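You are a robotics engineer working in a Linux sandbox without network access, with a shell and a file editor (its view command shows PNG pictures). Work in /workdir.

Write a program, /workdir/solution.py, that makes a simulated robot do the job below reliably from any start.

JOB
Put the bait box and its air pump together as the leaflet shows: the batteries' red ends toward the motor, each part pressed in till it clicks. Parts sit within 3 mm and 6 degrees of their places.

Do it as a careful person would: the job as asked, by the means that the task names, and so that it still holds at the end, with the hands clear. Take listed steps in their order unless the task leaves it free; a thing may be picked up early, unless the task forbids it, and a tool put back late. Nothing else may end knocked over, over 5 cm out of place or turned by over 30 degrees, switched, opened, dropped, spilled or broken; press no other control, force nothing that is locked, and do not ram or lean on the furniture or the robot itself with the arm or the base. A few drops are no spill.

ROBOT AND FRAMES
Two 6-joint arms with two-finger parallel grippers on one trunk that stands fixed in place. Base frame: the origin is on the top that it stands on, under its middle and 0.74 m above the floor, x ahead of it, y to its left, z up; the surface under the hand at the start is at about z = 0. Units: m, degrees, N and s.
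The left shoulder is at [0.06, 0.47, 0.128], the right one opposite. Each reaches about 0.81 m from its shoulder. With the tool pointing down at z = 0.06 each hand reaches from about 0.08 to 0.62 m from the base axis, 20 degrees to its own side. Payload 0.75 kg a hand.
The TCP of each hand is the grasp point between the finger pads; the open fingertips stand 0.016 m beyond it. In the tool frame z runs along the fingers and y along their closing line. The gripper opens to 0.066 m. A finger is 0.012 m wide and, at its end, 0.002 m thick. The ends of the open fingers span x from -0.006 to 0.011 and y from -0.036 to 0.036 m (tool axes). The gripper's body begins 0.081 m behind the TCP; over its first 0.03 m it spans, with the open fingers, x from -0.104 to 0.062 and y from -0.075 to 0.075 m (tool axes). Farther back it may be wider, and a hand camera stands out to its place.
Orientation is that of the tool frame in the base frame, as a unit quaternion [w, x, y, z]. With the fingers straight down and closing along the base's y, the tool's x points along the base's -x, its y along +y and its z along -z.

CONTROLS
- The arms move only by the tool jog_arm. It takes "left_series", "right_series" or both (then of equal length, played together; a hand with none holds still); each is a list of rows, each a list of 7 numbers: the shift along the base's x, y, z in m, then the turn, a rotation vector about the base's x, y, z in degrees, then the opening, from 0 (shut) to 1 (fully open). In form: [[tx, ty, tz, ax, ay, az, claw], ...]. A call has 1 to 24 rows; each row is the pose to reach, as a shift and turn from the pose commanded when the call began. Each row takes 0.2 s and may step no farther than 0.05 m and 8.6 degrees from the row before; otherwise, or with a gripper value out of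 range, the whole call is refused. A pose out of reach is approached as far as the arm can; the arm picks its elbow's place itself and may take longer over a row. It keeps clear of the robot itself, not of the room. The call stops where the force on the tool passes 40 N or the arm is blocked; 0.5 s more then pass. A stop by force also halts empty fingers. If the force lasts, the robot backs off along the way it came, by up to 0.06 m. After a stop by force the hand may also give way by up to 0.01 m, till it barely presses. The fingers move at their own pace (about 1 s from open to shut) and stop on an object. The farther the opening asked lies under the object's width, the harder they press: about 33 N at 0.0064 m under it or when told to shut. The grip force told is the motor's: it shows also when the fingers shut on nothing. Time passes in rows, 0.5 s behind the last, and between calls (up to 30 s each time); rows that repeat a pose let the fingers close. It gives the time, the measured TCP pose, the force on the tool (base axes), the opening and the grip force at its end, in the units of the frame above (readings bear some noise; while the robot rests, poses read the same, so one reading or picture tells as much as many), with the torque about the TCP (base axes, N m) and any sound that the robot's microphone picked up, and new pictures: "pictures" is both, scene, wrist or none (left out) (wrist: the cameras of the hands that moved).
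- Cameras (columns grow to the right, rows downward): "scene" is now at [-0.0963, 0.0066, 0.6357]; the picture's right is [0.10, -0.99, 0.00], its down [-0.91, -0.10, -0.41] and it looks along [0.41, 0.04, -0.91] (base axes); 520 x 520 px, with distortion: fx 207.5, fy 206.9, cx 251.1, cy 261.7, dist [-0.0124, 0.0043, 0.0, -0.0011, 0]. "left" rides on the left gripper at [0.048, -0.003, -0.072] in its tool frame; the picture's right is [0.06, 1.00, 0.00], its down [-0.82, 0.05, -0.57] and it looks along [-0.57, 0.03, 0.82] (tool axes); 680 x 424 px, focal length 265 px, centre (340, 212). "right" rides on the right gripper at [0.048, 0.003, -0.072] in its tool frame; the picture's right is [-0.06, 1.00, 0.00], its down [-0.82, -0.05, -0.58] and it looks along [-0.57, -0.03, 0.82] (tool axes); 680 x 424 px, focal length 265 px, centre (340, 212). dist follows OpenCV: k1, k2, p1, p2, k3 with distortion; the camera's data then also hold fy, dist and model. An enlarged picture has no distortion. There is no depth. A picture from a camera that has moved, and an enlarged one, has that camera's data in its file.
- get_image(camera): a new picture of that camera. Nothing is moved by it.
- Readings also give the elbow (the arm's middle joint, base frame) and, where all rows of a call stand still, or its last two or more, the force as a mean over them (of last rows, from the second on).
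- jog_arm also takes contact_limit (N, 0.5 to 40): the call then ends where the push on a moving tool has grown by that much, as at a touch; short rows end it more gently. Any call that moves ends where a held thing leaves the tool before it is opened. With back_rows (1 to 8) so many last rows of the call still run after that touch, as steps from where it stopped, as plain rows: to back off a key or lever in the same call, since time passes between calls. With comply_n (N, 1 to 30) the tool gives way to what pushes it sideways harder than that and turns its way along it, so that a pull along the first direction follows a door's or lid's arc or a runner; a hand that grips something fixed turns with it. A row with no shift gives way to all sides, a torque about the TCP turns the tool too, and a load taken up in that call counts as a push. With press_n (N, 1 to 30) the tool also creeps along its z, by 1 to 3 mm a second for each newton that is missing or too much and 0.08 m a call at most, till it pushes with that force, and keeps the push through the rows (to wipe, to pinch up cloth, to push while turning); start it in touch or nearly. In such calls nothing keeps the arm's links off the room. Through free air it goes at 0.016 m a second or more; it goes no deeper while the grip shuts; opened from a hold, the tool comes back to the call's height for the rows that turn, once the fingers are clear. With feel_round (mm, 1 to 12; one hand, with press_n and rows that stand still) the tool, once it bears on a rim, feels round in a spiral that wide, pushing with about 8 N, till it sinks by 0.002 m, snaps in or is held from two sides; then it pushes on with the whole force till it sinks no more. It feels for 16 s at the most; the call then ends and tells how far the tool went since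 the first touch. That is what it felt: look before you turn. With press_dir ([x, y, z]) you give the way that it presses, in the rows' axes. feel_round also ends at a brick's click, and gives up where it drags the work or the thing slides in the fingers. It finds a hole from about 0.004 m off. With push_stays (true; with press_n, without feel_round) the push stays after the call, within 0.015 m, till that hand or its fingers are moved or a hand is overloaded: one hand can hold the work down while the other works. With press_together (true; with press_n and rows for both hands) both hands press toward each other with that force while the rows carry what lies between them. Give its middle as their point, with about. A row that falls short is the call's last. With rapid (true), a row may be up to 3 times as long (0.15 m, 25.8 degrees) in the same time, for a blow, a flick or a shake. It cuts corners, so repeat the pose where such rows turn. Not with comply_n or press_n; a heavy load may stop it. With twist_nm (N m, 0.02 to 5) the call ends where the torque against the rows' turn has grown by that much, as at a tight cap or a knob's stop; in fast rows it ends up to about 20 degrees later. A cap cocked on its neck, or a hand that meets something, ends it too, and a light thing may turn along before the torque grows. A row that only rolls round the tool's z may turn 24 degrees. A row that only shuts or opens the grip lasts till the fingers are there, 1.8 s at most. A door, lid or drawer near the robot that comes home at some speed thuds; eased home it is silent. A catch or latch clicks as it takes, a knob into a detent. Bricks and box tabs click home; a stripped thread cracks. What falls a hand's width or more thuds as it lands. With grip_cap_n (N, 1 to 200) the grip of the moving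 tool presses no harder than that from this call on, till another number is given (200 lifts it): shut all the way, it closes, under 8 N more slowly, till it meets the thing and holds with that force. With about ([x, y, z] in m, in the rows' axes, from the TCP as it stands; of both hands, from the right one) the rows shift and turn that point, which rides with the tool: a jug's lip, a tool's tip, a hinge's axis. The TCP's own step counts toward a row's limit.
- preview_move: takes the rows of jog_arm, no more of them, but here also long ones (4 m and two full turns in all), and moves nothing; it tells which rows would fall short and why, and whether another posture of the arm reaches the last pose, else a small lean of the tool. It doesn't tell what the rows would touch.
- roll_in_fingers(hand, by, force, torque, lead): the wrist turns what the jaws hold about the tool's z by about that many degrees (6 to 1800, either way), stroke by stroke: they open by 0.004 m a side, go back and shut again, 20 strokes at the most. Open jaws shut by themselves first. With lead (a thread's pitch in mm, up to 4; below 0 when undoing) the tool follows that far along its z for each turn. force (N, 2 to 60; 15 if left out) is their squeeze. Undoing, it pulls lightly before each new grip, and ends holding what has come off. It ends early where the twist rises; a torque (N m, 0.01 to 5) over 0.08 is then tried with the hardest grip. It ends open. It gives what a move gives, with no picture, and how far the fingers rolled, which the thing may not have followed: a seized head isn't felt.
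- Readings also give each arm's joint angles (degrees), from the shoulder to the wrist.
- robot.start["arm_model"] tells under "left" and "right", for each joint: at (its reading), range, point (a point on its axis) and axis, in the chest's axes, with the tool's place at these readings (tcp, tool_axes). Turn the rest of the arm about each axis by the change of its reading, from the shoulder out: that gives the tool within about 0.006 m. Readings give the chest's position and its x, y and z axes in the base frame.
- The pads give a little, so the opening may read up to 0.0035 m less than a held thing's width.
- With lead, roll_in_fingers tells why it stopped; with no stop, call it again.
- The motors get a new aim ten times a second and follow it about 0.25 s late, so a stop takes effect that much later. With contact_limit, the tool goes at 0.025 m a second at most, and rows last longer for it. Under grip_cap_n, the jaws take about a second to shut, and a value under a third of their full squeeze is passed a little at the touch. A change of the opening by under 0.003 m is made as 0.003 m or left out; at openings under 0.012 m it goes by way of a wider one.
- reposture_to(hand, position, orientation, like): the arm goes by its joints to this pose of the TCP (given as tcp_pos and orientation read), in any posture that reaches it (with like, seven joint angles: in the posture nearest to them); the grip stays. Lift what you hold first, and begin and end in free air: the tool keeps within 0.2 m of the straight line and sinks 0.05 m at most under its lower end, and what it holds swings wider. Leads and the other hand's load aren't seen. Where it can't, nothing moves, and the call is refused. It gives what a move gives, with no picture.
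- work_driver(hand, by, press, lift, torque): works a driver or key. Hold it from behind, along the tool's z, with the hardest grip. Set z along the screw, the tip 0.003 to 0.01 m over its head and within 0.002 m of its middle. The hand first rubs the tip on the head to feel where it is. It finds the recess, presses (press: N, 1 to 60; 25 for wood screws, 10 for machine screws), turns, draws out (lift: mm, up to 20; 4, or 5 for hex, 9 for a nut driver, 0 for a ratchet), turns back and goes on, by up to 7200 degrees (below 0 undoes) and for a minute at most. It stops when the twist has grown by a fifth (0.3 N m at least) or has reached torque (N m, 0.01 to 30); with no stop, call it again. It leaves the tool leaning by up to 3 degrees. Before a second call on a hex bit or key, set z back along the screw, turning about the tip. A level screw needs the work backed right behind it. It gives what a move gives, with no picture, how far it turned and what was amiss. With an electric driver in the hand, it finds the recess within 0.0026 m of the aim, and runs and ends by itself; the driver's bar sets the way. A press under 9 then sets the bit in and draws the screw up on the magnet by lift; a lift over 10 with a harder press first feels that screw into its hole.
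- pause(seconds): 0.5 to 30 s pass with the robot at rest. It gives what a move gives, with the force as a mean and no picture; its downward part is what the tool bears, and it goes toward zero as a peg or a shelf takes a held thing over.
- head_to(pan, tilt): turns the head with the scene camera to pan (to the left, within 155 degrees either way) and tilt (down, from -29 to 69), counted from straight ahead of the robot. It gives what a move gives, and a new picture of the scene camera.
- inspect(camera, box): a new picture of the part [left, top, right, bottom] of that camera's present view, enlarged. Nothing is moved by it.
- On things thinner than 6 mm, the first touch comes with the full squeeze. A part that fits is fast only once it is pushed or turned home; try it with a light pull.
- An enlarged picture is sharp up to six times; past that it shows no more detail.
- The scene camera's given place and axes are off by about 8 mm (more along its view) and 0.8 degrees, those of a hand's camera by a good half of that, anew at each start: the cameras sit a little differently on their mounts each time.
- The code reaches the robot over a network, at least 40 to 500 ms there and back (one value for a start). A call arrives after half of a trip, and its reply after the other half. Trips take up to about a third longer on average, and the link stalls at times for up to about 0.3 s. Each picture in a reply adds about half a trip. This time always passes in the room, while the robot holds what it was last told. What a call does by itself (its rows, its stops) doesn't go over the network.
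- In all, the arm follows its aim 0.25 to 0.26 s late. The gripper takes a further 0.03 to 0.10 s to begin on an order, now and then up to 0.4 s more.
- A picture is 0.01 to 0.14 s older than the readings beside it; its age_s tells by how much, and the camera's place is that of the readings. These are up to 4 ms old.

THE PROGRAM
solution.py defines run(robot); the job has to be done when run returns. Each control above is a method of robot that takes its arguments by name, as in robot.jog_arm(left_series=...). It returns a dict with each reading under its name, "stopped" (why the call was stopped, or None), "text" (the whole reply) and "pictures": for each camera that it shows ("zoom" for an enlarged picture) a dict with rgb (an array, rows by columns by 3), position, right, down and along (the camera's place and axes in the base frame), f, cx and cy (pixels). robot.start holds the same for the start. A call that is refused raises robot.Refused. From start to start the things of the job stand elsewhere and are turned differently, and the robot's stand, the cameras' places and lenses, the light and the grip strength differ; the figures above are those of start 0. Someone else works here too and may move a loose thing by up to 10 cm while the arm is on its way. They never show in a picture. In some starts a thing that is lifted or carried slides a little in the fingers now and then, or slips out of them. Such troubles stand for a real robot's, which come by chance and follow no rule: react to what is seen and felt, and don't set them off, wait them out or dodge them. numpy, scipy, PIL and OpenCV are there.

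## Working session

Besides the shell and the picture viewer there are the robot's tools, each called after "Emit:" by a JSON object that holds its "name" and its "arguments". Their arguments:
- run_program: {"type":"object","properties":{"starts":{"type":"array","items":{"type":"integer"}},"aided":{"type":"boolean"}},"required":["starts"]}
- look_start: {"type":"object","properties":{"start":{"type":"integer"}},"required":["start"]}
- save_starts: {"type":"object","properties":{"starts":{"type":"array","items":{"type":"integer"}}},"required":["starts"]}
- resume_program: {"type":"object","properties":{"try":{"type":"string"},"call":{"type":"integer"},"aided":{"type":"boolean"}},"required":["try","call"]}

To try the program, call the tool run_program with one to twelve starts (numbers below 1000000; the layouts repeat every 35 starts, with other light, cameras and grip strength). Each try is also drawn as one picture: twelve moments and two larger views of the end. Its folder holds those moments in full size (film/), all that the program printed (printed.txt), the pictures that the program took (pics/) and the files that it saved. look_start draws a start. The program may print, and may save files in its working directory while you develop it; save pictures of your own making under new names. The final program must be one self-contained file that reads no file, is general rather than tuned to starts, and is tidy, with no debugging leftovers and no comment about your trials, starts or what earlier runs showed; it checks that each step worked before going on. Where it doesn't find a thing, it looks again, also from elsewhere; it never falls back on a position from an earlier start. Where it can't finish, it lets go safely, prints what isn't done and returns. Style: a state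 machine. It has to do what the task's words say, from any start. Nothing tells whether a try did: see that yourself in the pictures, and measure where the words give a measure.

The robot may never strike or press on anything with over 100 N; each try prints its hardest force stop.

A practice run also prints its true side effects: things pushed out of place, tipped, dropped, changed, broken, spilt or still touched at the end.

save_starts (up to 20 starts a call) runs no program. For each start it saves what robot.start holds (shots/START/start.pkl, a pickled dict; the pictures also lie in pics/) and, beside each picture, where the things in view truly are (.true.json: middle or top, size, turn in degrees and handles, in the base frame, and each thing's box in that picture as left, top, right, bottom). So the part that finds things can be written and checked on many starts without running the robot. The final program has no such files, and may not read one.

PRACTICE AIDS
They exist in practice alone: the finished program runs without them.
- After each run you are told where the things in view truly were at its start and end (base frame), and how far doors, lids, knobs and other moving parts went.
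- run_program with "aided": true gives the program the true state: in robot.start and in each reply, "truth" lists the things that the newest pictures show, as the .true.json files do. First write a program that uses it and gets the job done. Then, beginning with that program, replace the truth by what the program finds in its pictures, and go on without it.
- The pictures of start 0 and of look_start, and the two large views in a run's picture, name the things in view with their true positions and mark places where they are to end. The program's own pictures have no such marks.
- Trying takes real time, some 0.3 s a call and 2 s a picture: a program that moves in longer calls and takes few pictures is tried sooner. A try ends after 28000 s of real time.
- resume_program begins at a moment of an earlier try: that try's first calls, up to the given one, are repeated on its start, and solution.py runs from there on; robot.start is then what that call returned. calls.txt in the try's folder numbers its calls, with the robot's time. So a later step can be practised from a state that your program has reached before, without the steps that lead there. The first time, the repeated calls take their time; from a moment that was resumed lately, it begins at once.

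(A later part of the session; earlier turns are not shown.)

```bash
cd /workdir; cat src/i_cell.py
```

```text
# ---------------------------------------------------------------- the table as the robot knows it

def leaning(name, rolls, pitches):
    """Poses in which a part is tilted by these angles and touches the table."""
    frames = [pose(axes=turn(pitch * DEG * Y) @ turn(roll * DEG * X)) for roll in rolls for pitch in pitches]
    return [shifted(frame, -Body(name, SHAPES[name], frame).corners()[:, 2].min() * Z) for frame in frames]


POSES = {
    'box': turned([pose()], range(0, 180, 15)),
    'lid': turned([pose()]),
    'pump': turned(RESTS['pump'], range(0, 360, 6)),
    'cover': turned([pose()], range(0, 180, 15)),
    'plug': [pose()],
    'battery': turned(RESTS['battery']),
    'pipe': turned([IN_STAND]),
}
LEANING = {'pump': turned(leaning('pump', range(-120, 121, 20), (0, 25, -25)), range(0, 360, 8)),
           'lid': turned(leaning('lid', range(-45, 46, 15), range(-45, 46, 15)))}
ANYWHERE = spread((20 * MM, 20 * MM, 0.2 * MM), (0.15 * DEG, 0.15 * DEG, 5 * DEG))
LET_GO = spread((2 * MM, 2 * MM, 1.5 * MM), 2 * DEG)
LAID_DOWN = spread((2 * MM, 2 * MM, 0.4 * MM), (0.3 * DEG, 0.3 * DEG, 2 * DEG))
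CLICKED = spread(0.8 * MM, (0.8 * DEG, 0.8 * DEG, 1.5 * DEG))
JOSTLED = spread((1.5 * MM, 1.5 * MM, 0), (0, 0, 1 * DEG))
GRIPPED = spread(2 * MM, 2.5 * DEG)
SLIDING = spread((1.5 * MM, 0.3 * MM, 1.5 * MM), (0.7 * DEG, 4 * DEG, 0.7 * DEG))
ASTRAY = spread(5 * MM, 6 * DEG)
LID_TOP = 92 * MM
TILES = (((0.04, 0.64), (-0.24, 0.24)), ((0.04, 0.64), (0.12, 0.56)), ((0.04, 0.64), (-0.50, -0.08)))
# Places for the left hand to look from or to wait at: x, y, z and the way it faces.
STATIONS = ((0.26, 0.30, 0.27, -50), (0.28, 0.17, 0.25, -100), (0.36, 0.25, 0.26, -10))
LOOKOUTS = (*STATIONS, (0.45, 0.30, 0.22, -90), (0.50, 0.28, 0.24, -115), (0.16, 0.16, 0.25, -90),
            (0.26, 0.10, 0.23, -50), (0.45, 0.40, 0.22, -30))
PARKED = (0.30, 0.47, 0.28, 0)


class Cell:
    """The things on the table, the ways to see them, and the arms' ways between them."""

    def __init__(self, robot):
        self.rig = Rig(robot)
        names = 'box lid pump cover plug battery battery pipe stand leaflet'.split()
        self.things = [Thing(self.rig.belief, name) for name in names]
        self.box, self.lid, *_, self.pipe, self.stand, self.leaflet = self.things
        self.parts = self.things[:-2]
        for part in self.parts:
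            part.pivot = HOLDS[part.name][0].frame[:3, 3] * (part is not self.box)
        self.stand.hang(self.pipe, inverse(IN_STAND), EXACT)
        self.abroad, self.random = list(self.rig.arms), np.random.default_rng(0)

    def named(self, name):
        return [thing for thing in self.things if thing.name == name]

    def bodies(self, *left_out):
        return [thing.body for thing in self.things if thing.root.found and thing not in left_out] + FIXTURES

    def marker(self, thing):
        """The part by which a thing is best known: a closed box shows mostly its lid."""
        return self.lid if thing is self.box and self.lid.seated else thing

    def seat_of(self, part):
        """The part that has the seat for this one."""
        return self.named(SEATS[part.name][0])[0]

    def lose(self, part):
        part.put(None, part.frame, ANYWHERE)
        part.found, part.seated = False, False

    def missing(self):
        return [part for part in self.parts if part.root is part and not part.found]

    def study(self, view):
        """Fit the known parts to a view; tells for each if it is there, or None if the view can't tell."""
        verdicts = dict.fromkeys(self.parts)
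        for part in self.parts * 2:
            if part.root.found and verdicts[part] is None:
                # Under the lid the box shows little more than its foot, which may fade into the table's shade.
                share = 0.45 if part is self.box and self.lid.parent and not self.lid.seated else 0.6
                verdicts[part] = self.rig.measure(part, part.body, view, self.bodies(part), share)
                part.doubted = part.doubted if verdicts[part] is None else not verdicts[part]
        return verdicts

    def refit(self, part, view, witness=None):
        """Try to find a part that has slid or tilted from where it was believed to be; None if the view can't tell.

        A witness is another view that shows the part; it has to agree.
        """
        view.frame, pivot, others = view.camera.frame, carry(part.frame, part.pivot), self.bodies(part)
        axis = next((arm.tool for arm in self.rig.arms if arm.load is part), part).frame[:3, 1]
        mount = pose(-pivot) @ part.frame

        def fitted(start, doubt, picture):
            return fit([part.body.at(start @ mount)], start, np.linalg.inv(doubt), [picture], others)

        fits = [fitted(pose(pivot, turn(angle * DEG * axis)), ASTRAY, view) for angle in (0, 15, -15, 30, -30)]
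        best = max(fits, key=lambda result: result.share * result.length)
        if best.share < (0.7 if part.parent else 0.85) or best.length < max(0.06, 1.2 * bulk(part.body).radius):
            return False
        if axis @ np.linalg.inv(best.evidence + np.linalg.inv(ASTRAY))[3:, 3:] @ axis > (2.5 * DEG) ** 2:
            return None
        if witness and fitted(best.frame, GRIPPED, witness).share < 0.65:
            return False
        part.put(part.parent, best.frame @ mount, ASTRAY)
        part.doubted = not self.rig.measure(part, part.body, view, others, search=False)
        return not part.doubted

    def locate(self, thing, view, level=0.0, closer=True):
        """Look for a thing that rests at a level anywhere in a view, and more closely if the view cuts it off."""
        marker = self.marker(thing)
        riders = [other for other in self.things if other.root is thing and other is not marker]
        group = [other.body.at(inverse(marker.frame) @ other.frame) for other in (marker, *riders)]
        view.frame = view.camera.frame
        rests = [shifted(rest, level * Z) for rest in (POSES[thing.name] if marker is thing else turned([marker.seat]))]
        frame = Search(view, group, rests, self.bodies()).best()
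        if frame is None or (level and self.lid.body.distance(frame[:3, 3]) > 0.025):
            return
        shell = marker.body.at(frame).shell()
        if view.shows(view.project(shell)[0]).mean() < 0.9:
            if closer and view.camera is self.rig.scene:
                self.locate(thing, self.rig.scene_view(shell, margin=20), level, closer=False)
            return
        if marker is self.box and frame[:3, 0] @ thing.frame[:3, 0] < 0:
            frame = frame @ pose(axes=turn(np.pi * Z))
        thing.hang(None, frame @ inverse(marker.frame) @ thing.frame, ANYWHERE + (thing is self.pipe) * LET_GO)
        thing.found, marker.doubted = True, False
        share = 0.8 if thing is self.pipe else 0.6
        thing.found = bool(self.rig.measure(marker, marker.body, view, self.bodies(marker), share, search=False))

    def locate_leaflet(self):
        self.rig.overview.frame = self.rig.scene.frame
        self.leaflet.put(None, find_leaflet(self.rig.overview), EXACT)
        self.leaflet.found = True

    def locate_fallen_pipe(self, view):
        """Look for the pipe in any attitude, in a hand's view and from above at once."""
        pipe = self.pipe
        for ray in blue_rays(view):
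            views = [view, self.rig.scene_view(ray, margin=45)]
            if (frame := find_fallen_pipe(views, ray, self.bodies())) is not None:
                pipe.hang(None, frame, ASTRAY)
                verdicts = [self.rig.measure(pipe, pipe.body, view, self.bodies(), search=False) for view in views]
                pipe.found, pipe.doubted = any(verdicts), False
                return

    def locate_leaning(self, part, view):
        """Look for a part that has come to rest on an edge or against something."""
        view.frame, others = view.camera.frame, self.bodies()
        fits = [fit([part.body.at(frame)], frame, np.linalg.inv(2 * ASTRAY), [view], others)
                for _, frame in Search(view, [part.body.at(pose())], LEANING[part.name], others).sightings()]
        best = max(fits, key=lambda result: result.share * result.length, default=None)
        if best and best.length > 0.3:
            part.hang(None, best.frame, ASTRAY)
            part.found = bool(self.rig.measure(part, part.body, view, others, share=0.75, search=False))
            part.doubted = False

    def locate_on_box(self, part, view):
        """Look for a part that has fallen into its seat, onto it or onto the lid."""
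        for rise in (0.002, 0.012):
            part.hang(self.seat_of(part), shifted(part.seat, rise * Z), ASTRAY)
            if self.refit(part, view):
                part.found = True
                return
        self.lose(part)
        if self.lid.seated:
            self.locate(part, view, LID_TOP)

    def discover(self, view):
        for part in self.missing():
            self.locate(part, view)
            if not part.found and part.seat is not None and self.box.found:
                self.locate_on_box(part, view)
        if not self.pipe.root.found and self.stand.parent is None and view.camera is not self.rig.scene:
            self.locate_fallen_pipe(view)

    def scan(self):
        """Go over the whole table with the scene camera, for parts that have gone and for missing ones."""
        views = [self.rig.scene_view(np.array([(x, y, 0) for x in xs for y in ys]), margin=0) for xs, ys in TILES]
        for view in views:
            self.study(view)
        for part in self.parts:
            part.found &= part.parent is not None or not self.marker(part).doubted
        for view in views:
            self.discover(view)
        for view in views:
            for part in self.missing():
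                if part.name in LEANING:
                    self.locate_leaning(part, view)

    def overhead(self, *things):
        return self.rig.scene_view(np.vstack([thing.body.shell() for thing in things]))

    def look(self, arm, part, *others):
        """Study a part by a hand's camera and, together with other things, from above; look harder if it isn't there.

        The view that shows more of the part comes first, for the other one is more easily misread.
        """
        views = sorted((self.rig.hand_view(arm), self.overhead(part, *others)),
                       key=lambda view: -visible_edges(view, [part.body], self.bodies(part)).extent)
        studies = [self.study(view) for view in views]
        amiss = arm.load is part and not any(study[part] for study in studies)
        for view, study, other, other_study in zip(views, studies, views[::-1], studies[::-1]):
            if study[part] is False or amiss:
                found = self.refit(part, view, other if other_study[part] else None)
                if found is not False:
                    study[part] = found
                if found:
                    self.rig.measure(part, part.body, other, self.bodies(part))
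                    break
        weight = (None, False, True).index
        verdicts = {thing: max((study[thing] for study in studies), key=weight) for thing in self.parts}
        for thing, verdict in verdicts.items():
            thing.doubted &= not verdict
        return verdicts

    def travel(self, arm, goal, then=None):
        """Bring a hand to the goal, if the robot allows that and the pose that is to follow."""
        postures = route(arm, goal, self.bodies(arm.load))
        if then is not None and not arm.reaches([*postures, arm.posture_for(then)]):
            arm.shunned.append((then, np.inf))
            raise OutOfReach(f'the {arm.side} arm would fall short')
        if arm not in self.abroad:
            self.abroad.append(arm)
        arm.drive(postures)
        if arm.load:
            arm.load.loosen(SLIDING)

    def station(self, arm, x, y, z, yaw):
        """A pose given for the left arm, or its mirror image for the right one."""
        side = np.sign(arm.kinematics.shoulder[1])
        return pose((x, side * y, z), pointing(side * yaw * DEG))

    def make_way(self, working=None):
        """Park the arms that are not at work."""
        for arm in [arm for arm in self.abroad if arm is not working]:
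            self.travel(arm, self.station(arm, *PARKED))
            self.abroad.remove(arm)

    def tour(self, arm, stations):
        """Views of the table from those stations that the hand can safely take."""
        self.make_way(arm)
        for goal in (self.station(arm, *station) for station in stations):
            if np.isfinite(strain(arm, goal)) and arm_clearance(arm, goal, hand_balls(OPEN), self.bodies()) > 0.02:
                with suppress(OutOfReach):
                    self.travel(arm, goal, then=goal)
                    yield self.rig.hand_view(arm)

    def comb(self, arm):
        """Look for missing parts with a hand's camera, from places that differ a little each time."""
        for view in self.tour(arm, LOOKOUTS + self.random.uniform(-1, 1, np.shape(LOOKOUTS)) * (0.03, 0.03, 0, 20)):
            self.study(view)
            self.discover(view)
            if not self.missing():
                return

    def calibrate(self, arm):
        """Learn where the hand's camera sits from the fingertips, and the joints' errors from the parts."""
        for view in self.tour(arm, STATIONS):
            if not np.any(arm.camera.colour_cast):
                view.balance()
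            mask, view.masked = view.masked, 0 * view.masked
            self.rig.measure(arm.tool, Body('fingers', arm.fingers(), arm.tool.frame), view, [], share=0.8)
            view.masked = mask
            self.study(view)
            self.discover(view)
```

```bash
cd /workdir; cat src/c_parts.py src/d_vision.py
```

```text
# ---------------------------------------------------------------- the parts, in mm

def cradle(x, wings):
    """A black end wall of a battery bay with its contact and its low side walls."""
    return [block(DARK, (x - 1.5, x + 1.5), (-16, 16), (10, 30)),
            block(OTHER, (x - 1.7, x + 1.7), (-5, 5), (18, 30.2), traced=False),
            *(block(DARK, np.add(wings, x), (side * 13.6, side * 16), (10, 24)) for side in (1, -1))]


SHAPES = {
    'box': [block(PALE, (-100, 100), (-70, 70), (0, 84), corner=14, bevel=4),
            *(block(OTHER, (-66, 66), (68 * side, 70.2 * side), (0, 60), traced=False) for side in (1, -1))],
    'lid': [block(GREEN, (-101, 101), (-71, 71), (7, 14), corner=13,
                  holes=(post(GREEN, -52, -26, (6.99, 14.01), 45), post(GREEN, 61, -28, (6.99, 14.01), 23))),
            block(GREEN, (4, 16), (-40, 2), (11, 38), bevel=3),
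            block(GREEN, (-85.5, 85.5), (14.5, 61.5), (14, 18.5), traced=False,
                  holes=(block(GREEN, (-83.3, 83.3), (16.7, 59.3), (13.99, 18.51)),))],
    'pump': [block(YELLOW, (-82, 82), (-20, 20), (0, 10), bevel=2),
             block(YELLOW, (40, 82), (-20, 20), (10, 44), bevel=4),
             post(OTHER, 61, 0, (44, 55), 6, traced=False),
             *(block(OTHER, (x - 22, x + 22), (-9.5, 9.5), (10, 10.2), traced=False) for x in (5.5, -49.5)),
             *cradle(-77, (0, 9.5)), *cradle(-22, (-9.5, 9.5)), *cradle(33, (-9.5, 0))],
    'battery': [roller(OTHER, (-25, -23.4), 25), roller(BLUE, (-23.4, 10.6), 26), roller(RED, (10.6, 21.7), 26),
                roller(OTHER, (21.7, 23), 25), roller(OTHER, (23, 25), 7, traced=False)],
    'cover': [block(DARK, (-60, 60), (-20, 20), (0, 33.5), bevel=0.8)],
    'plug': [post(RED, 0, 0, (0, 8), 42, bevel=0.6), post(RED, 0, 0, (8, 11), 54, bevel=0.6),
             post(RED, 0, 0, (11, 29), 21.5, bevel=0.6)],
    'pipe': [block(PALE, (-7, 7), (-7, 73), (126, 140), bevel=3), post(PALE, 0, 66, (112, 126), 14),
             post(PALE, 0, 0, (29, 126), 6), post(OTHER, 0, 0, (24, 29), 9, traced=False),
             post(BLUE, 0, 0, (0, 24), 16)],
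    'stand': [block(WOOD, (-120, 20), (-45, 45), (0, 8)), block(WOOD, (-20, 20), (-20, 20), (0, 50)),
              *(Solid(WOOD, (x, y, 11), (8, 7, 6)) for x in (-105, -65) for y in (-37.5, -10.5, 10.5, 37.5))],
    'leaflet': [Solid(PALE, (0, 70, 133), (420, 4, 302), axes=turn(-28 * DEG * X))],
}

HAND = [block(ROBOT, (-22, 26), (-75, 75), (-112, -76)), block(ROBOT, (-104, -22), (-22, 22), (-135, -81)),
        block(ROBOT, (26, 62), (-10, 10), (-92, -62)), block(ROBOT, (-32, 32), (-32, 32), (-215, -112))]
POLE = [post(ROBOT, 0, 0, (0, 50), 100), Solid(ROBOT, (-85, 0, 210), (64, 64, 440), axes=turn(-22 * DEG * Y))]
MOUNT = [post(ROBOT, 45, 0, (0, 12), 240), post(ROBOT, 60, 0, (12, 170), 200)]
FIXTURES = [Body('pole', POLE), Body('mount', MOUNT, pose(0.47 * Y)), Body('mount', MOUNT, pose(-0.47 * Y))]


class Finger:
    """The outline that one fingertip shows to its own hand's camera."""
    traced, holes, colour = True, (), DARK
    CORNERS = np.array([[-17.8, 4.5, -30], [-1.4, 0, 16], [8.4, 0, 16], [8.4, 1.9, 16], [14.7, 14.5, -14]]) * MM
    HULLS = (np.array([[-1.4, 0, 16], [8.4, 0, 16], [-1.4, 2, 16], [8.4, 2, 16], [-26, 6, -52], [-26, 26, -52],
                       [21, 5, -40], [21, 25, -40]]) * MM,
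             np.array([[x, y, z] for x, z in ((20, -37), (27, -47), (30, -54), (27, -61), (10, -60))
                       for y in (5, 26.5)]) * MM)

    def __init__(self, side, opening):
        self.corners, *self.hulls = [(points + opening / 2 * Y) * (1, side, 1)
                                     for points in (self.CORNERS, *self.HULLS)]

    def outline(self, eye, step, hollow=False):
        points, normals = [], []
        for first, last in (self.corners[:2], self.corners[1:3], self.corners[3:]):
            share = np.linspace(0.08, 0.92, int(norm(last - first) / step))[:, None]
            points.append(first + share * (last - first))
            normal = unit(np.cross(last - first, points[-1] - eye))
            normals.append(normal * np.sign(normal @ (first - self.corners.mean(0)))[:, None])
        return np.vstack(points), np.vstack(normals)

    def hit(self, eye, rays):
        return np.full(len(rays), np.inf)

    def shell(self):
        tip, root = self.hulls[0][:4], self.hulls[0][[4, 6, 5, 7]]
        return np.vstack([tip + share * (root - tip) for share in np.linspace(0, 1.2, 10)])


# ---------------------------------------------------------------- pictures

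TABLE_COLOUR = np.array([5.22, 5.01, 4.71])
SWELLING = 0.4  # pixels
WORK_AREA = np.array([[-0.06, -0.54], [0.75, 0.63]])


def soft(value):
    return 0.5 + 0.5 * np.tanh(value)


def tint(logs, colour):
    """How far log RGB values lean to a colour; about zero on the colour's border, one well inside it."""
    red, blue = logs[..., 0] - logs[..., 1], logs[..., 2] - logs[..., 1]
    light = logs.max(-1)
    if colour == GREEN:
        return np.minimum((-red - 0.06) / 0.12, (0.04 - blue) / 0.08)
    if colour == YELLOW:
        return np.minimum((-blue - 1.3 * red - 0.27) / 0.2, (red + 0.12) / 0.08)
    if colour == RED:
        return (red + 0.8 * blue - 0.2) / 0.18
    if colour == BLUE:
        return np.minimum((blue - red - 0.25) / 0.25, (blue - 0.06) / 0.12)
    if colour == WOOD:
        return np.min([(red - blue - 0.28) / 0.12, (red - 0.02) / 0.08, -tint(logs, RED), -tint(logs, YELLOW)], 0)
    if colour == PALE:
        # Glare adds white to the wood, so what is left of a bright pixel's hue counts for more.
        warmth = np.maximum((red - blue) * np.exp(3 * np.maximum(logs.mean(-1) - TABLE_COLOUR.mean(), 0)), blue - red)
        return np.min([(0.35 - warmth) / 0.14, (red + 0.12) / 0.05, (light - 4.3) / 0.3], 0)
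    return (5.3 - light) / 0.4 - np.maximum(light - logs.min(-1) - 0.2, 0) / 0.16 - np.maximum(-red - 0.1, 0) / 0.1


def camera_frame(picture):
    """The camera's pose as read, with x to the right, y down and z along the view."""
    axes = np.c_[picture['right'], picture['down'], picture['along']]
    return pose(picture['position'], Rotation.from_matrix(axes).as_matrix())


class View:
    """A picture, and the link that stands for its pinhole camera."""

    def __init__(self, picture, camera):
        self.rgb, self.focal = picture['rgb'], picture['f']
        self.centre = np.array([picture['cx'], picture['cy']]) - 0.5
        self.camera, self.frame = camera, camera.frame
        self.logs = np.log(cv2.GaussianBlur(self.rgb.astype(np.float32), (0, 0), 0.6) + 10) - camera.colour_cast
        self.size = np.array(self.rgb.shape[1::-1])
        self.robot = []
        self.masked = np.zeros(self.rgb.shape[:2], np.uint8)

    @property
    def eye(self):
        return self.frame[:3, 3]

    def project(self, points):
        local = carry(inverse(self.frame), points)
        depth = np.maximum(local[..., 2], 0.005)
        return local[..., :2] / depth[..., None] * self.focal + self.centre, depth

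    def rays(self, pixels):
        flat = (np.asarray(pixels, float) - self.centre) / self.focal
        return unit(np.concatenate([flat, np.ones_like(flat[..., :1])], -1)) @ self.frame[:3, :3].T

    def at_height(self, pixels, height):
        rays = self.rays(pixels)
        return self.eye + rays * ((height - self.eye[2]) / np.minimum(rays[..., 2:], -1e-3))

    def grid(self, stride, first=(0, 0), last=None):
        """Pixels a stride apart, from a first cell of the grid to a last one."""
        last = self.size // stride if last is None else last
        return np.stack(np.meshgrid(*map(np.arange, first, last)), -1) * stride

    def over_table(self, pixels, height=0.0):
        spots = self.at_height(pixels, height)[..., :2]
        return self.shows(pixels) & ((spots > WORK_AREA[0]) & (spots < WORK_AREA[1])).all(-1)

    def balance(self):
        """Learn the camera's brightness and colour cast from the wood of the table."""
        pixels = self.grid(4)
        pixels = pixels[self.over_table(pixels) & (self.rays(pixels)[..., 2] < -0.6)]
        logs = self.logs[pixels[:, 1], pixels[:, 0]]
        wood = logs[logs[:, 0] - logs[:, 2] > 0.28]
        if len(wood) > 200:
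            excess = (np.median(wood, 0) - TABLE_COLOUR).astype(np.float32)
            self.logs, self.camera.colour_cast = self.logs - excess, self.camera.colour_cast + excess

    def mask(self, points):
        """Leave out the part of the picture that the hull of these points covers."""
        hull = cv2.convexHull(np.clip(self.project(points)[0], -9000, 9000).astype(np.int32))
        cv2.fillConvexPoly(self.masked, hull, 1)
        cv2.polylines(self.masked, [hull], True, 1, 7)

    def shows(self, pixels, margin=4):
        inside = ((pixels >= margin) & (pixels < self.size - margin)).all(-1)
        spots = np.clip(pixels, 0, self.size - 1).astype(int)
        return inside & (self.masked[spots[..., 1], spots[..., 0]] == 0)


@dataclass
class Edges:
    """The visible outline points of some bodies in one view."""
    view: View
    points: np.ndarray
    normals: np.ndarray
    inside: np.ndarray
    outside: np.ndarray
    length: float

    @property
    def extent(self):
        return len(self.points) * self.length

    def projected(self):
        """Pixels, outward directions in the picture, and pixels per metre."""
        pixels, depth = self.view.project(self.points)
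        local = self.normals @ self.view.frame[:3, :3]
        return pixels, unit(local[:, :2]), self.view.focal / depth

    def slopes(self, pivot):
        """How each point moves along its outward direction, in pixels, when the bodies are nudged about the pivot."""
        pixels, outward, scale = self.projected()
        slant = (outward * (pixels - self.view.centre)).sum(1) / self.view.focal
        gradient = (np.c_[outward, -slant] * scale[:, None]) @ self.view.frame[:3, :3].T
        return np.c_[gradient, np.cross(self.points - pivot, gradient)]

    def response(self, reach):
        """For each point and each offset within reach: how well an edge there fits the colours expected."""
        pixels, outward, _ = self.projected()
        offsets = np.arange(-reach - 3, reach + 4)
        spots = (pixels[:, None] + offsets[:, None] * outward[:, None]).astype(np.float32)
        along = (outward[:, None, ::-1] * (1, -1)).astype(np.float32)
        logs = np.mean([cv2.remap(self.view.logs, spots + k * along, None, cv2.INTER_LINEAR,
                                  borderMode=cv2.BORDER_REPLICATE) for k in (-1, 0, 1)], 0)
        values = np.exp(logs / 2)
        strength = norm(values[:, 4:-2] - values[:, 2:-4])
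        inner, outer = (logs[:, :-6] + logs[:, 1:-5]) / 2, (logs[:, 6:] + logs[:, 5:-1]) / 2
        match = np.zeros_like(strength)
        for colour in np.unique(self.inside):
            rows = self.inside == colour
            own, beyond = tint(inner[rows], colour), tint(outer[rows], colour)
            match[rows] = soft(3 * own + 1) * soft(3 * (own - beyond) - 2) * soft(2 + (colour == DARK) * 2 - 2 * beyond)
        for colour in set(self.outside) & set(VIVID):
            rows = self.outside == colour
            match[rows] *= 0.15 + 0.85 * soft(2 * tint(outer[rows], colour) + 1.5)
        return strength, match * np.tanh(strength / 0.8) * self.view.shows(spots[:, 3:-3])

    def candidates(self, reach):
        """Offsets and scores of the three best edges near each point."""
        strength, score = self.response(reach)
        before, middle, after = strength[:, :-2], strength[:, 1:-1], strength[:, 2:]
        peaks = np.where((middle >= before) & (middle > after), score[:, 1:-1], 0)
        best = np.argsort(-peaks, axis=1)[:, :3]
        before, middle, after, peaks = (np.take_along_axis(a, best, 1) for a in (before, middle, after, peaks))
        fine = 0.5 * (before - after) / np.minimum(before - 2 * middle + after, -1e-6)
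        return best - reach + 1 + np.clip(fine, -0.5, 0.5), peaks


def visible_edges(view, bodies, others):
    """The outline of the bodies where it stands against another colour and nothing hides it."""
    depth = min(max(norm(body.frame[:3, 3] - view.eye), 0.1) for body in bodies)
    step = np.clip(5 * depth / view.focal, 1.2 * MM, 4 * MM)
    points, normals, inside = (np.concatenate(a) for a in zip(*[body.outline(view.eye, step) for body in bodies]))
    pixels, depth = view.project(points)
    near = view.shows(pixels) & (depth > 0.02)
    points, normals, inside = points[near], normals[near], inside[near]
    one_pixel = normals * depth[near, None] / view.focal
    beside, within = points + 0.3 * MM * normals + 1.5 * one_pixel - view.eye, points - 3 * one_pixel - view.eye
    met, outside = cast([*bodies, *others, *view.robot], view.eye, unit(beside))
    keep = (met > norm(beside) - 2.5 * MM) & (outside != inside) & ~((outside == ROBOT) & (inside == DARK))
    met, _ = cast([*others, *view.robot], view.eye, unit(within))
    keep &= (met > norm(within) - 2.5 * MM) & ((inside != OTHER) | np.isin(outside, VIVID))
    keep &= np.isin(inside, VIVID) | (outside != NOTHING) | view.over_table(pixels[near])
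    own = cast(bodies, view.eye, unit(points - normals * 0.5 * MM - view.eye))[1]
    keep &= (own == inside) | (own == NOTHING)
    plain = inside == OTHER
    normals[plain], inside[plain], outside[plain] = -normals[plain], outside[plain], OTHER
    return Edges(view, points[keep], normals[keep], inside[keep], outside[keep], step)


# ---------------------------------------------------------------- fitting shapes to pictures

@dataclass
class Fit:
    """A fitted pose, with the share and the length of the visible outline that lie on edges there."""
    frame: np.ndarray
    evidence: np.ndarray
    share: float
    length: float


def coarse_step(outlines, pivot, covariance, random):
    """Search the prior's range at random for the nudge that lays the outlines on matching edges."""
    root = np.linalg.cholesky(covariance)
    tables = []
    for edges in outlines:
        slopes = edges.slopes(pivot)
        reach = int(np.clip(2.5 * np.percentile(norm(slopes @ root), 80), 6, 90))
        tables.append((slopes, reach, edges.response(reach)[1].astype(np.float32)))
    best = np.zeros((1, 6))
    for width in (1.0, 0.5, 0.25, 0.12, 0.06):
        trials = np.vstack([best, best[random.integers(len(best), size=700)] + width * random.normal(size=(700, 6))])
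        total = -0.004 * (trials ** 2).sum(1) * sum(len(slopes) for slopes, _, _ in tables)
        for slopes, reach, score in tables:
            blur = max(1.0, width * reach / 8)
            widened = cv2.GaussianBlur(cv2.dilate(score, np.ones((1, 2 * int(blur / 2) + 1), np.uint8)),
                                       (2 * int(3 * blur) + 1, 1), blur)
            offsets = np.rint(trials @ (slopes @ root).T).astype(int)
            found = widened[np.arange(len(slopes)), np.clip(offsets + reach, 0, 2 * reach)]
            total += (found * (np.abs(offsets) <= reach)).sum(1)
        best = trials[np.argsort(-total)[:12]]
    return root @ best[0]


def fit(bodies, frame, prior, views, others=(), search=True):
    """Move bodies that ride on a frame until their outlines lie on the pictures' edges.

    The prior is the information on the frame as given; the evidence returned is that of the pictures alone.
    Blur makes outlines look a little swollen or shrunk, which is fitted along as a seventh unknown.
    """
    start, result = frame, Fit(frame, np.zeros((6, 6)), 0.0, 0.0)
    mounts = [inverse(frame) @ body.frame for body in bodies]

    def outlines():
        moved = [body.at(frame @ mount) for body, mount in zip(bodies, mounts)]
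        return [edges for edges in (visible_edges(view, moved, others) for view in views) if len(edges.points) > 3]

    random = np.random.default_rng(0)
    for narrowing in (1.0, 0.15) if search else ():
        if seen := outlines():
            frame = nudged(frame, coarse_step(seen, frame[:3, 3], np.linalg.inv(prior) * narrowing, random))
    for reach, widths in ((10, (5, 4, 3, 2)), (6, (3, 2, 1.5, 1)), (4, (1.5, 1, 1, 1))):
        if not (seen := outlines()):
            return result
        slopes = np.pad(np.vstack([edges.slopes(frame[:3, 3]) for edges in seen]), ((0, 0), (0, 1)), constant_values=1)
        offsets, scores = (np.vstack(a) for a in zip(*[edges.candidates(reach) for edges in seen]))
        noise = np.concatenate([np.hypot(0.5, 0.2 * MM * edges.projected()[2]) for edges in seen])
        lengths = np.concatenate([np.full(len(edges.points), edges.length) for edges in seen])
        step, behind, known = np.zeros(7), np.r_[difference(frame, start), 0], block_diag(prior, SWELLING ** -2)
        for width in widths:
            misses = offsets - (slopes @ step)[:, None]
            likely = scores * np.exp(-0.5 * (misses / (1.3 * width * noise[:, None])) ** 2)
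            likely /= likely.sum(1, keepdims=True) + 0.15
            weight = likely.sum(1) * lengths / 0.012 / noise ** 2
            evidence = slopes.T @ (slopes * weight[:, None])
            pull = slopes.T @ ((likely * misses).sum(1) * lengths / 0.012 / noise ** 2)
            step += np.linalg.solve(evidence + known, pull - known @ (behind + step))
        frame = nudged(frame, step[:6])
        evidence = evidence[:6, :6] - np.outer(evidence[6, :6], evidence[6, :6]) / (evidence[6, 6] + known[6, 6])
        close = ((np.abs(offsets - (slopes @ step)[:, None]) < 2.2 * noise[:, None]) & (scores > 0.15)).any(1)
        result = Fit(frame, evidence, lengths[close].sum() / lengths.sum(), lengths[close].sum())
    return result
```

```bash
cd /workdir; cat src/f_arm.py; cat ex/hook.py; cat ex/up.py; cat ex/lg.sh
```

```text
# ---------------------------------------------------------------- the robot

OPEN = 0.066
UNEXPLAINED = spread(0.7 * MM, 0.2 * DEG)
SHAKEN = spread(3 * MM, 1 * DEG)
AS_LENGTH = np.array([1, 1, 1, 0.2, 0.2, 0.2])
PLAY = np.array([0.09, 0.62, 0.28, 0.15, 0.16, 0.14]) * DEG
STIFFNESS = np.array([350, 350, 350, 55, 55, 55])
SINK_STEP = 2 * MM
STAND_OFF = pose(-0.07 * Z)


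class Trouble(Exception):
    """A step did not go as planned."""


class OutOfReach(Trouble):
    """A move fell short, or the robot foresaw that it would."""


def quaternion_pose(position, wxyz):
    return pose(position, Rotation.from_quat(np.roll(wxyz, -1)).as_matrix())


class Arm:
    """One arm with its gripper and camera. Goals are true poses; the belief turns them into readings."""

    def __init__(self, rig, side):
        self.rig, self.side, start = rig, side, rig.robot.start
        self.kinematics = Kinematics(start['arm_model'][side], np.array(start['chest position']))
        doubts = [spread(2.5 * MM, (0.4 + 0.6 * Z) * DEG)]
        doubts += [spread(0.3 * MM, (0.1 + offset * axis) * DEG)
                   for offset, axis in zip((0.6, 0.6, 3.5, 3.5, 3.5), Kinematics.AXES[1:])]
        self.joints = []
        for place, doubt in zip(self.kinematics.places, doubts):
            self.joints.append(Link(rig.belief, self.joints[-1] if self.joints else None, place, doubt))
        self.tool = Link(rig.belief, self.joints[-1], pose(), UNEXPLAINED)
        self.reading = quaternion_pose(self.read('tcp_pos'), self.read('orientation'))
        mount = inverse(self.reading) @ camera_frame(start['pictures'][side])
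        self.camera = Camera(rig.belief, self.tool, mount, spread(3.5 * MM, 0.5 * DEG))
        self.opening, self.load, self.angles = OPEN, None, None
        self.slack, self.strain, self.shunned = 0 * PLAY, 0 * PLAY, []
        self.track()

    def read(self, name):
        return self.rig.readings[f'{self.side}_{name}']

    def track(self):
        """Follow the readings. What the joint errors don't explain is forgotten as the hand moves on."""
        reading = quaternion_pose(self.read('tcp_pos'), self.read('orientation'))
        memory = np.exp(-norm(difference(reading, self.reading) * AS_LENGTH) / 0.15)
        self.reading, self.angles = reading, self.kinematics.solve(reading)[0]
        for joint, axis, angle in zip(self.joints, Kinematics.AXES, self.angles):
            joint.motion = pose(axes=turn(axis * angle))
        self.tool.place = nudged(pose(), memory * difference(self.tool.place, pose()))
        self.tool.fade(memory)
        self.tool.loosen((1 - memory ** 2) * UNEXPLAINED)

    def links_at(self, angles):
        """The true frames of the links at these joint readings."""
        return chain([joint.place for joint in self.joints], angles)

    def fingers(self, opening=None):
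        opening = self.read('grip_width') if opening is None else opening
        return [Finger(side, opening) for side in (1, -1)]

    def bodies(self):
        """A rough model of the arm, for what it hides in a picture."""
        width = self.read('grip_width') / MM / 2
        pieces = ((-8, 12), 7, (-4, 16)), ((-18, 18), 16, (-30, -4)), ((-28, 30), 27, (-76, -30))
        fingers = [block(ROBOT, xs, (side * width, side * (width + thickness)), zs)
                   for side in (1, -1) for xs, thickness, zs in pieces]
        hand = Body('hand', [*HAND, *fingers, block(ROBOT, (-112, -55), (-26, 26), (-138, -81))], self.tool.frame)
        beam = [block(ROBOT, (-45, 45), (-45, 45), (-40, 335))]
        return [hand, *(Body('arm', beam, self.joints[k].frame) for k in (1, 2))]

    def posture_for(self, goal):
        """The joint readings at which the tool truly is at the goal."""
        reading = goal
        for _ in range(4):
            reading = reading @ inverse(self.links_at(self.kinematics.solve(reading)[0])[-1] @ self.tool.place) @ goal
        return self.kinematics.solve(reading)[0]

    def rows(self, frames, origin):
        """Rows of a jog, whose rotation vectors run on past a half turn."""
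        steps = np.array([difference(frame, origin) for frame in frames])
        for before, vector in zip(steps[:, 3:], steps[1:, 3:]):
            vector[:] = min(vector, vector - 2 * np.pi * unit(vector), key=lambda choice: norm(choice - before))
        return [[*map(float, step / (1, 1, 1, DEG, DEG, DEG)), self.opening / OPEN] for step in steps]

    def drive(self, postures, push=None):
        """Pass through joint postures, taking up each joint's play wherever it turns round.

        With a push, the soft joints are wound up so that the tool bears straight down with that force.
        """
        frames, last = [self.kinematics.tool(self.angles + self.slack + self.strain)], self.angles
        for posture in postures:
            self.slack, last = np.clip(self.slack + 5 * (posture - last), -PLAY, PLAY), posture
            command = posture + self.slack - (push or 0) * self.kinematics.levers(posture) / STIFFNESS
            frames += line(frames[-1], self.kinematics.tool(command), 0.045, 8 * DEG)
        for first in range(1, len(frames), 20):
            rows = self.rows(frames[first:first + 20], frames[first - 1])
            reply = self.rig.call('jog_arm', **{f'{self.side}_series': rows})
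            if reply['stopped'] or 'out of reach' in reply['text']:
                self.slack, self.strain = 0 * PLAY, 0 * PLAY
                kind = Trouble if reply['stopped'] else OutOfReach
                raise kind(f'the {self.side} arm {reply["stopped"] or "fell short"}')
        self.strain = 0 * PLAY if push is None else command - self.angles - self.slack

    def reaches(self, postures):
        """Whether the robot would let the arm pass through these postures."""
        picks = np.unique(np.linspace(0, len(postures) - 1, 24).astype(int))
        rows = self.rows([self.kinematics.tool(postures[k]) for k in picks], self.reading)
        return 'fall short' not in self.rig.call('preview_move', **{f'{self.side}_series': rows})['text']

    def move(self, goal, pace=0.02):
        """Go along a straight line."""
        frames = line(self.reading, self.kinematics.tool(self.posture_for(goal)), pace, 5 * DEG)
        self.drive(self.kinematics.solve(np.array(frames))[0])

    def settle(self, goal, sideways=0.6 * MM, upright=2 * MM, angle=0.5 * DEG):
        """Work against the joints' friction till the hand is at the goal."""
        for _ in range(7):
            error = difference(goal, self.tool.frame)
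            if norm(error[:2]) < sideways and abs(error[2]) < upright and norm(error[3:]) < angle:
                return
            self.move(goal, pace=0.012)
            if goal[2, 3] < self.tool.frame[2, 3] - 3 * MM and self.read('force')[2] > 15:
                raise Trouble(f'the {self.side} hand met something')

    def sink(self, goal, limit, beyond=0.0):
        """Go down the vertical through the goal, pushing harder where held up, and unload again.

        It ends at a click, at the limit of force, or that far beyond the goal; it tells whether it clicked.
        """
        push, clicks = 0.0, self.rig.clicks
        for _ in range(120):
            height = self.tool.frame[2, 3] - goal[2, 3]
            if self.rig.clicks > clicks or height < -beyond or push > limit + 2 or self.read('force')[2] > 36:
                break
            self.drive([self.posture_for(shifted(goal, (height - SINK_STEP) * Z))], min(push, limit))
            missing = self.tool.frame[2, 3] - goal[2, 3] - height + SINK_STEP
            push = max(push + min(1.3 * missing / (self.kinematics.levers(self.angles) ** 2 / STIFFNESS).sum(), 3.5), 0)
        self.drive([self.angles] * 2)
        return self.rig.clicks > clicks

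    def grip(self, opening):
        self.opening = float(np.clip(opening, 0, OPEN))
        self.drive([self.angles])

    def withdraw(self):
        """Draw the hand back along its fingers, as far as the arm's reach allows."""
        with suppress(OutOfReach):
            self.move(self.tool.frame @ STAND_OFF)


class Rig:
    """The robot, its latest readings and the belief."""

    def __init__(self, robot):
        self.robot, self.readings, self.belief = robot, dict(robot.start), Belief()
        self.arms = [Arm(self, side) for side in ('left', 'right')]
        self.scene = Camera(self.belief, None, pose(), EXACT)
        self.clicks = 0

    def call(self, control, **arguments):
        try:
            reply = getattr(self.robot, control)(**arguments)
        except self.robot.Refused as refusal:
            raise Trouble(f'{control} was refused: {refusal}') from refusal
        self.readings.update(reply)
        self.clicks += any(sound in str(reply.get('heard')) for sound in ('snap', 'click'))
        for arm in self.arms:
            arm.track()
        return reply

    def turn_head(self, pan, tilt):
        picture = self.call('head_to', pan=pan, tilt=tilt)['pictures']['scene']
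        self.scene.hang(None, camera_frame(picture), spread(10 * MM, 0.8 * DEG))
        self.overview = View(picture, self.scene)
        self.overview.balance()

    def hand_view(self, arm):
        view = View(self.call('get_image', camera=arm.side)['pictures'][arm.side], arm.camera)
        view.robot = [body for other in self.arms if other is not arm for body in other.bodies()]
        for finger in arm.fingers():
            for hull in finger.hulls:
                view.mask(carry(arm.tool.frame, hull))
        return view

    def scene_view(self, points, margin=8):
        """An enlarged scene picture that covers these points."""
        self.overview.frame = self.scene.frame
        pixels, size = self.overview.project(points)[0], self.overview.size
        half = np.clip(np.ptp(pixels, axis=0).max() / 2 + margin, size.min() / 12, size.min() / 2)
        centre = np.clip((pixels.min(0) + pixels.max(0)) / 2, half, size - half)
        box = [int(value) for value in np.r_[centre - half, centre + half]]
        view = View(self.call('inspect', camera='scene', box=box)['pictures']['zoom'], self.scene)
        view.robot = [body for arm in self.arms for body in arm.bodies()]
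        return view

    def measure(self, link, body, view, others, share=0.6, search=True, again=True):
        """Fit a body that rides on a link to a view, and learn from the fit if it is a good one.

        Returns whether the body is there, or None if the view shows too little of it, or too poorly, to tell.
        """
        view.frame, pivot = view.camera.frame, body.frame[:3, 3]
        slopes = link.slopes(pivot) - view.camera.slopes(pivot)
        covariance = slopes @ self.belief.covariance @ slopes.T + spread(0.2 * MM, 0.12 * DEG)
        covariance[:3, :3] += np.outer(pivot - view.eye, pivot - view.eye) * 0.005 ** 2
        edges = visible_edges(view, [body], others)
        if len(edges.points) < 8:
            return None
        doubt = np.mean(norm(edges.slopes(pivot) @ np.linalg.cholesky(covariance)) / edges.projected()[2])
        needed = 0.02 + 6 * doubt * search
        if edges.extent * share < needed:
            return None
        prior = np.linalg.inv(covariance)
        result = fit([body], body.frame, prior, [view], others, search)
        step = difference(result.frame, body.frame)
        surprising = step @ prior @ step > 30
        if result.share < share or result.length < needed:
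            return False
        if result.share < 0.8 and norm(step[:3]) > 0.007:
            return None
        if surprising and again and result.share > 0.88 and result.length > 0.2:
            for arm in self.arms:
                arm.tool.loosen(SHAKEN)
            return self.measure(link, body, view, others, share, search, again=False)
        if surprising:
            return False
        if again and norm(step * AS_LENGTH) > 0.012:
            # After a long step the slopes are out of date: learn from the view only when they have been taken anew.
            self.belief.correct(slopes, prior, step, 0 * result.evidence)
            return self.measure(link, body.at(link.frame), view, others, share, search, again=False)
        self.belief.correct(slopes, prior, step, result.evidence)
        view.frame = view.camera.frame
        return True


# ===== development hooks
import pickle, time, builtins, traceback
np.set_printoptions(precision=2, suppress=True, linewidth=220)
U = np.r_[[MM] * 3, [DEG] * 3]
NAMES = {'bait box': 'box', 'bait box lid': 'lid', 'air pump': 'pump', 'battery': 'battery', 'battery cover': 'cover', 'air pipe': 'pipe', 'hatch plug': 'plug'}
DEV = dict(n=0, calls=0, truth=None, notes=[])
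def log(*a):
    with open('log.txt', 'a') as f: builtins.print(*a, file=f)
def print(*a):
    log(*a); builtins.print(*a)
def rest(name, t):
    c = np.array(t['centre']); R = turn(t['yaw'] * DEG * Z)
    if name == 'pump': R = R @ turn(90 * DEG * X); return pose(c - R @ [0, 0, 0.0275], R)
    if name == 'battery': return pose(c, R)
    if name == 'pipe': R = R @ turn(-3 * DEG * X); return pose(c - R @ [0, 0.0325, 0.07], R)
    return pose(c * [1, 1, 0], R)
def overlay(view, bodies, others=()):
    im = view.rgb.copy()
    for b in bodies:
        e = visible_edges(view, [b], [o for o in [*bodies, *others] if o is not b])
        if len(e.points) == 0: continue
        pix, out, sc = e.projected(); off, s = e.candidates(5)
        ok = ((np.abs(off) < 2.2 * np.hypot(.5, .2 * MM * sc)[:, None]) & (s > .15)).any(1)
        for p, k in zip(pix, ok): cv2.circle(im, tuple(np.rint(p * 8).astype(int)), 8, (0, 255, 255) if k else (255, 0, 255), -1, cv2.LINE_AA, 3)
    return im
_fit = fit
def fit(bodies, frame, prior, *a, **k):
    r = _fit(bodies, frame, prior, *a, **k); d = difference(r.frame, frame)
    DEV['fit'] = '%.2f/%d d%.1f,%.1f x%d' % (r.share, r.length / MM, norm(d[:3]) / MM, norm(d[3:]) / DEG, d @ prior @ d); return r
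_measure = Rig.measure
def measure(self, link, body, *a, **k):
    r = _measure(self, link, body, *a, **k)
    if k.get('again') is False: DEV['notes'].append('AGAIN')
    elif r is not None: DEV['notes'].append('%s%s %s' % ('' if r else 'NO-', body.name[:4], DEV['fit']))
    return r
Rig.measure = measure
def dump(self, view):
    DEV['n'] += 1; view.frame = view.camera.frame
    cam = next((a.side for a in self.rig.arms if a.camera is view.camera), 'scene')
    log('  look %d %s:' % (DEV['n'], cam), '; '.join(DEV['notes'])); DEV['notes'] = []
    shown = [t for t in self.things if t.root.found]
    cv2.imwrite('o%03d.jpg' % DEV['n'], overlay(view, [t.body for t in shown], FIXTURES)[..., ::-1], [1, 88])
    pickle.dump(dict(rgb=cv2.imencode('.png', view.rgb)[1], focal=view.focal, centre=view.centre, frame=view.frame, masked=cv2.imencode('.png', view.masked)[1], cam=cam, things=[(t.name, t.frame) for t in shown],
                     tools={a.side: (a.tool.frame, a.read('grip_width')) for a in self.rig.arms}, robot=[(b.name, b.frame) for b in view.robot], truth=DEV['truth']), open('o%03d.pkl' % DEV['n'], 'wb'))
_study = Cell.study
def study(self, view, *a, **k):
    fits = _study(self, view, *a, **k); dump(self, view); return fits
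Cell.study = study
_call = Rig.call
def call(self, control, **arguments):
    reply = _call(self, control, **arguments); DEV['calls'] += 1
    if reply.get('truth'): DEV['truth'] = reply['truth']
    extra = {k: v for k, v in reply.items() if k not in self.robot.start and k not in ('truth',) and 'allow a turn' not in k and 'mean force' not in k}
    opts = {k: v for k, v in arguments.items() if not k.endswith('_series') and k not in ('camera', 'box')}
    if control == 'jog_arm' and (extra or reply['stopped'] or opts):
        side = 'left' if 'left_series' in arguments else 'right'
        log('  call %d t%.0f' % (DEV['calls'], reply['clock']), {k: np.round(v, 2).tolist() for k, v in opts.items()}, 'stopped:', reply['stopped'], extra, 'F', reply[side + '_force'], 'w', reply[side + '_grip_width'])
    return reply
Rig.call = call
_settle = Arm.settle
def settle(self, goal, *a, **k):
    n = DEV['calls']; e0 = difference(self.tool.frame, goal) / U; r = _settle(self, goal, *a, **k)
    log('  settle', DEV['calls'] - n, e0.round(1), '->', (difference(self.tool.frame, goal) / U).round(1)); return r
Arm.settle = settle
_drive = Arm.drive
def drive(self, postures, push=None):
    r = _drive(self, postures, push)
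    if DEV.get('sink') is not None: log('    push', None if push is None else round(push, 1), (difference(self.tool.frame, DEV['sink']) / U).round(1), self.read('force'), self.read('grip_width'))
    return r
Arm.drive = drive
_sink = Arm.sink
def sink(self, goal, *a, **k):
    DEV['sink'] = goal
    try: return _sink(self, goal, *a, **k)
    finally: DEV['sink'] = None
Arm.sink = sink
def show_truth():
    log('  TRUTH', '; '.join('%s %s y%d t%d' % (t['name'], np.round(np.array(t['centre']) / MM).astype(int), t['yaw'], t['tilt']) for t in DEV['truth'] or [] if t['name'] in NAMES))

def fmt(f): return '%s/%s' % (np.round(f[:3, 3] / MM).astype(int), np.round(turn_vector(f[:3, :3]) / DEG).astype(int))
_locate = Cell.locate
def locate(self, thing, view, *a, **k):
    t0 = time.time(); r = _locate(self, thing, view, *a, **k)
    log('  locate', thing.name, thing.found and fmt(thing.frame), '%.1fs' % (time.time() - t0)); 
    if thing.found or thing.name in DEV.setdefault('once', set()): dump(self, view)
    if thing.found: DEV.setdefault('once', set()).add(thing.name)
    return r
Cell.locate = locate
_leaning = Cell.locate_leaning
def locate_leaning(self, thing, view):
    t0 = time.time(); _leaning(self, thing, view)
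    log('  leaning', thing.name, thing.found and fmt(thing.frame), '%.1fs' % (time.time() - t0)); dump(self, view); DEV['story'].append('lean' + '-+'[thing.found])
Cell.locate_leaning = locate_leaning
_refit = Cell.refit
def refit(self, part, view, *a):
    f = part.frame; r = _refit(self, part, view, *a); log('  refit', part.name, r, (difference(part.frame, f) / U).round(1)); dump(self, view); DEV['story'].append('refit' + '-+'[bool(r)]); return r
Cell.refit = refit
DEV['story'] = []
_watch = Job.watch
def watch(self, *a, **k):
    r = _watch(self, *a, **k); s, t = misfit(self.part, self.target)
    log('  misfit', (s / MM).round(1), (t / DEG).round(1), 'in hand', (difference(inverse(self.part.place), self.hold.frame) / U).round(1), 'w', self.arm.read('grip_width')); return r
Job.watch = watch
_draw = Job.note_catch
def note_catch(self, *a):
    s, t = misfit(self.part, self.target); DEV['story'].append('catch%d' % round(s[2] / MM)); return _draw(self, *a)
Job.note_catch = note_catch
def wrap(name):
    method = getattr(Job, name)
    def wrapped(self):
        what = self.part.name if self.part else ''
        log('==', name.upper(), what, self.arm.side if self.arm else '', 'call', DEV['calls'], 't %.0f' % self.rig.readings['clock'], ('dodge %s' % (best_dodge(self.catches) / U[[0, 1, 5]])) if name == 'insert' and self.catches else '')
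        if name == 'take':
            log('  hold', HOLDS[what].index(self.hold), 'from', fmt(self.part.frame), 'to', fmt(self.goal), 'seat' if self.part.seat is not None else 'table')
            DEV['story'].append('| %s(%s%d)' % (what, self.arm.side[0], HOLDS[what].index(self.hold)))
        elif name not in ('choose', 'carry', 'check', 'survey', 'insert', 'push'): DEV['story'].append(name)
        try: state = method(self)
        except Trouble as e:
            log('  TROUBLE', e); DEV['story'].append('!%s!' % str(e)[:70]); raise
        if name == 'check':
            s, t = misfit(self.part, self.target); log('  checked', self.part.seated, self.rig.clicks > self.clicks, (s / MM).round(1), (t / DEG).round(1))
        if name in ('check', 'set_down', 'search', 'survey'): show_truth()
        return state
    setattr(Job, name, wrapped)
for _state in State:
    if _state is not State.DONE: wrap(_state.name.lower())
def run(robot):
    job = Job(robot)
    try: job.run()
    except Exception: print(traceback.format_exc()[-1500:])
    print(' '.join(k + ('' if n < 2 else 'x%d' % n) for k, n in ((k, len(list(g))) for k, g in itertools.groupby(DEV['story'])))[-900:], 'calls', DEV['calls'])
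import sys; exec(open('/workdir/ex/dev.py').read())
h=open('ex/hook.py').read(); exec(h[h.index('def overlay'):h.index('_fit = fit')])
class Cam:
    def __init__(s,f): s.frame=f; s.colour_cast=0
def load(path):
    d=pickle.load(open(path,'rb')); rgb=cv2.imdecode(d['rgb'],1); cam=Cam(d['frame'])
    v=View(dict(rgb=rgb,f=d['focal'],cx=d['centre'][0]+.5,cy=d['centre'][1]+.5),cam); v.balance(); v.masked=cv2.imdecode(d['masked'],0)
    B=[Body(n,SHAPES[n],f) for n,f in d['things'] if n!='pump']+FIXTURES
    return v,B,d
def fmt(f): return '%s/%s' % (np.round(f[:3, 3] / MM).astype(int), np.round(turn_vector(f[:3, :3]) / DEG).astype(int))
CASES=[('030_start148',54),('030_start148',56),('031_start149',53),('031_start149',55),('031_start162',74),('031_start162',76)]
if __name__=='__main__':
  ims=[]
  for r,n in CASES:
    v,B,d=load('runs/%s/o%03d.pkl'%(r,n)); body=Body('pump',SHAPES['pump'])
    S=Search(v,[body],POSES['pump'],B); R=S.sightings(); print(r,n,'stride',S.stride,'height',S.height,[(t['centre'],t['yaw']) for t in d['truth'] if t['name']=='air pump'])
    for sc,f in R[:5]:
        res=fit([body.at(f)],f,np.linalg.inv(ROUGHLY),[v],B); print('   %.2f'%sc,fmt(f),'share %.2f len %.2f'%(res.share,res.length),fmt(res.frame))
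    if R:
        f=fit([body.at(R[0][1])],R[0][1],np.linalg.inv(ROUGHLY),[v],B).frame; ims.append(overlay(v,[body.at(f)],B))
    else: ims.append(v.rgb)
  cv2.imwrite('v/a.png',np.vstack([np.hstack(ims[k:k+3]) for k in (0,3)])[...,::-1])
#!/bin/bash
# usage: lg.sh run_dir 'pattern' nth lines [looks]
L=runs/$1/log.txt; n=$(grep -n "$2" $L | sed -n "${3}p" | cut -d: -f1)
tail -n +$n $L | { if [ -z "$5" ]; then grep -v "^  look"; else cat; fi; } | cut -c1-${W:-170} | awk '/^    push/{if($2!="None")p=$0; c++; next} {if(c){print p " (" c ")"; c=0} print}' | head -$4
```

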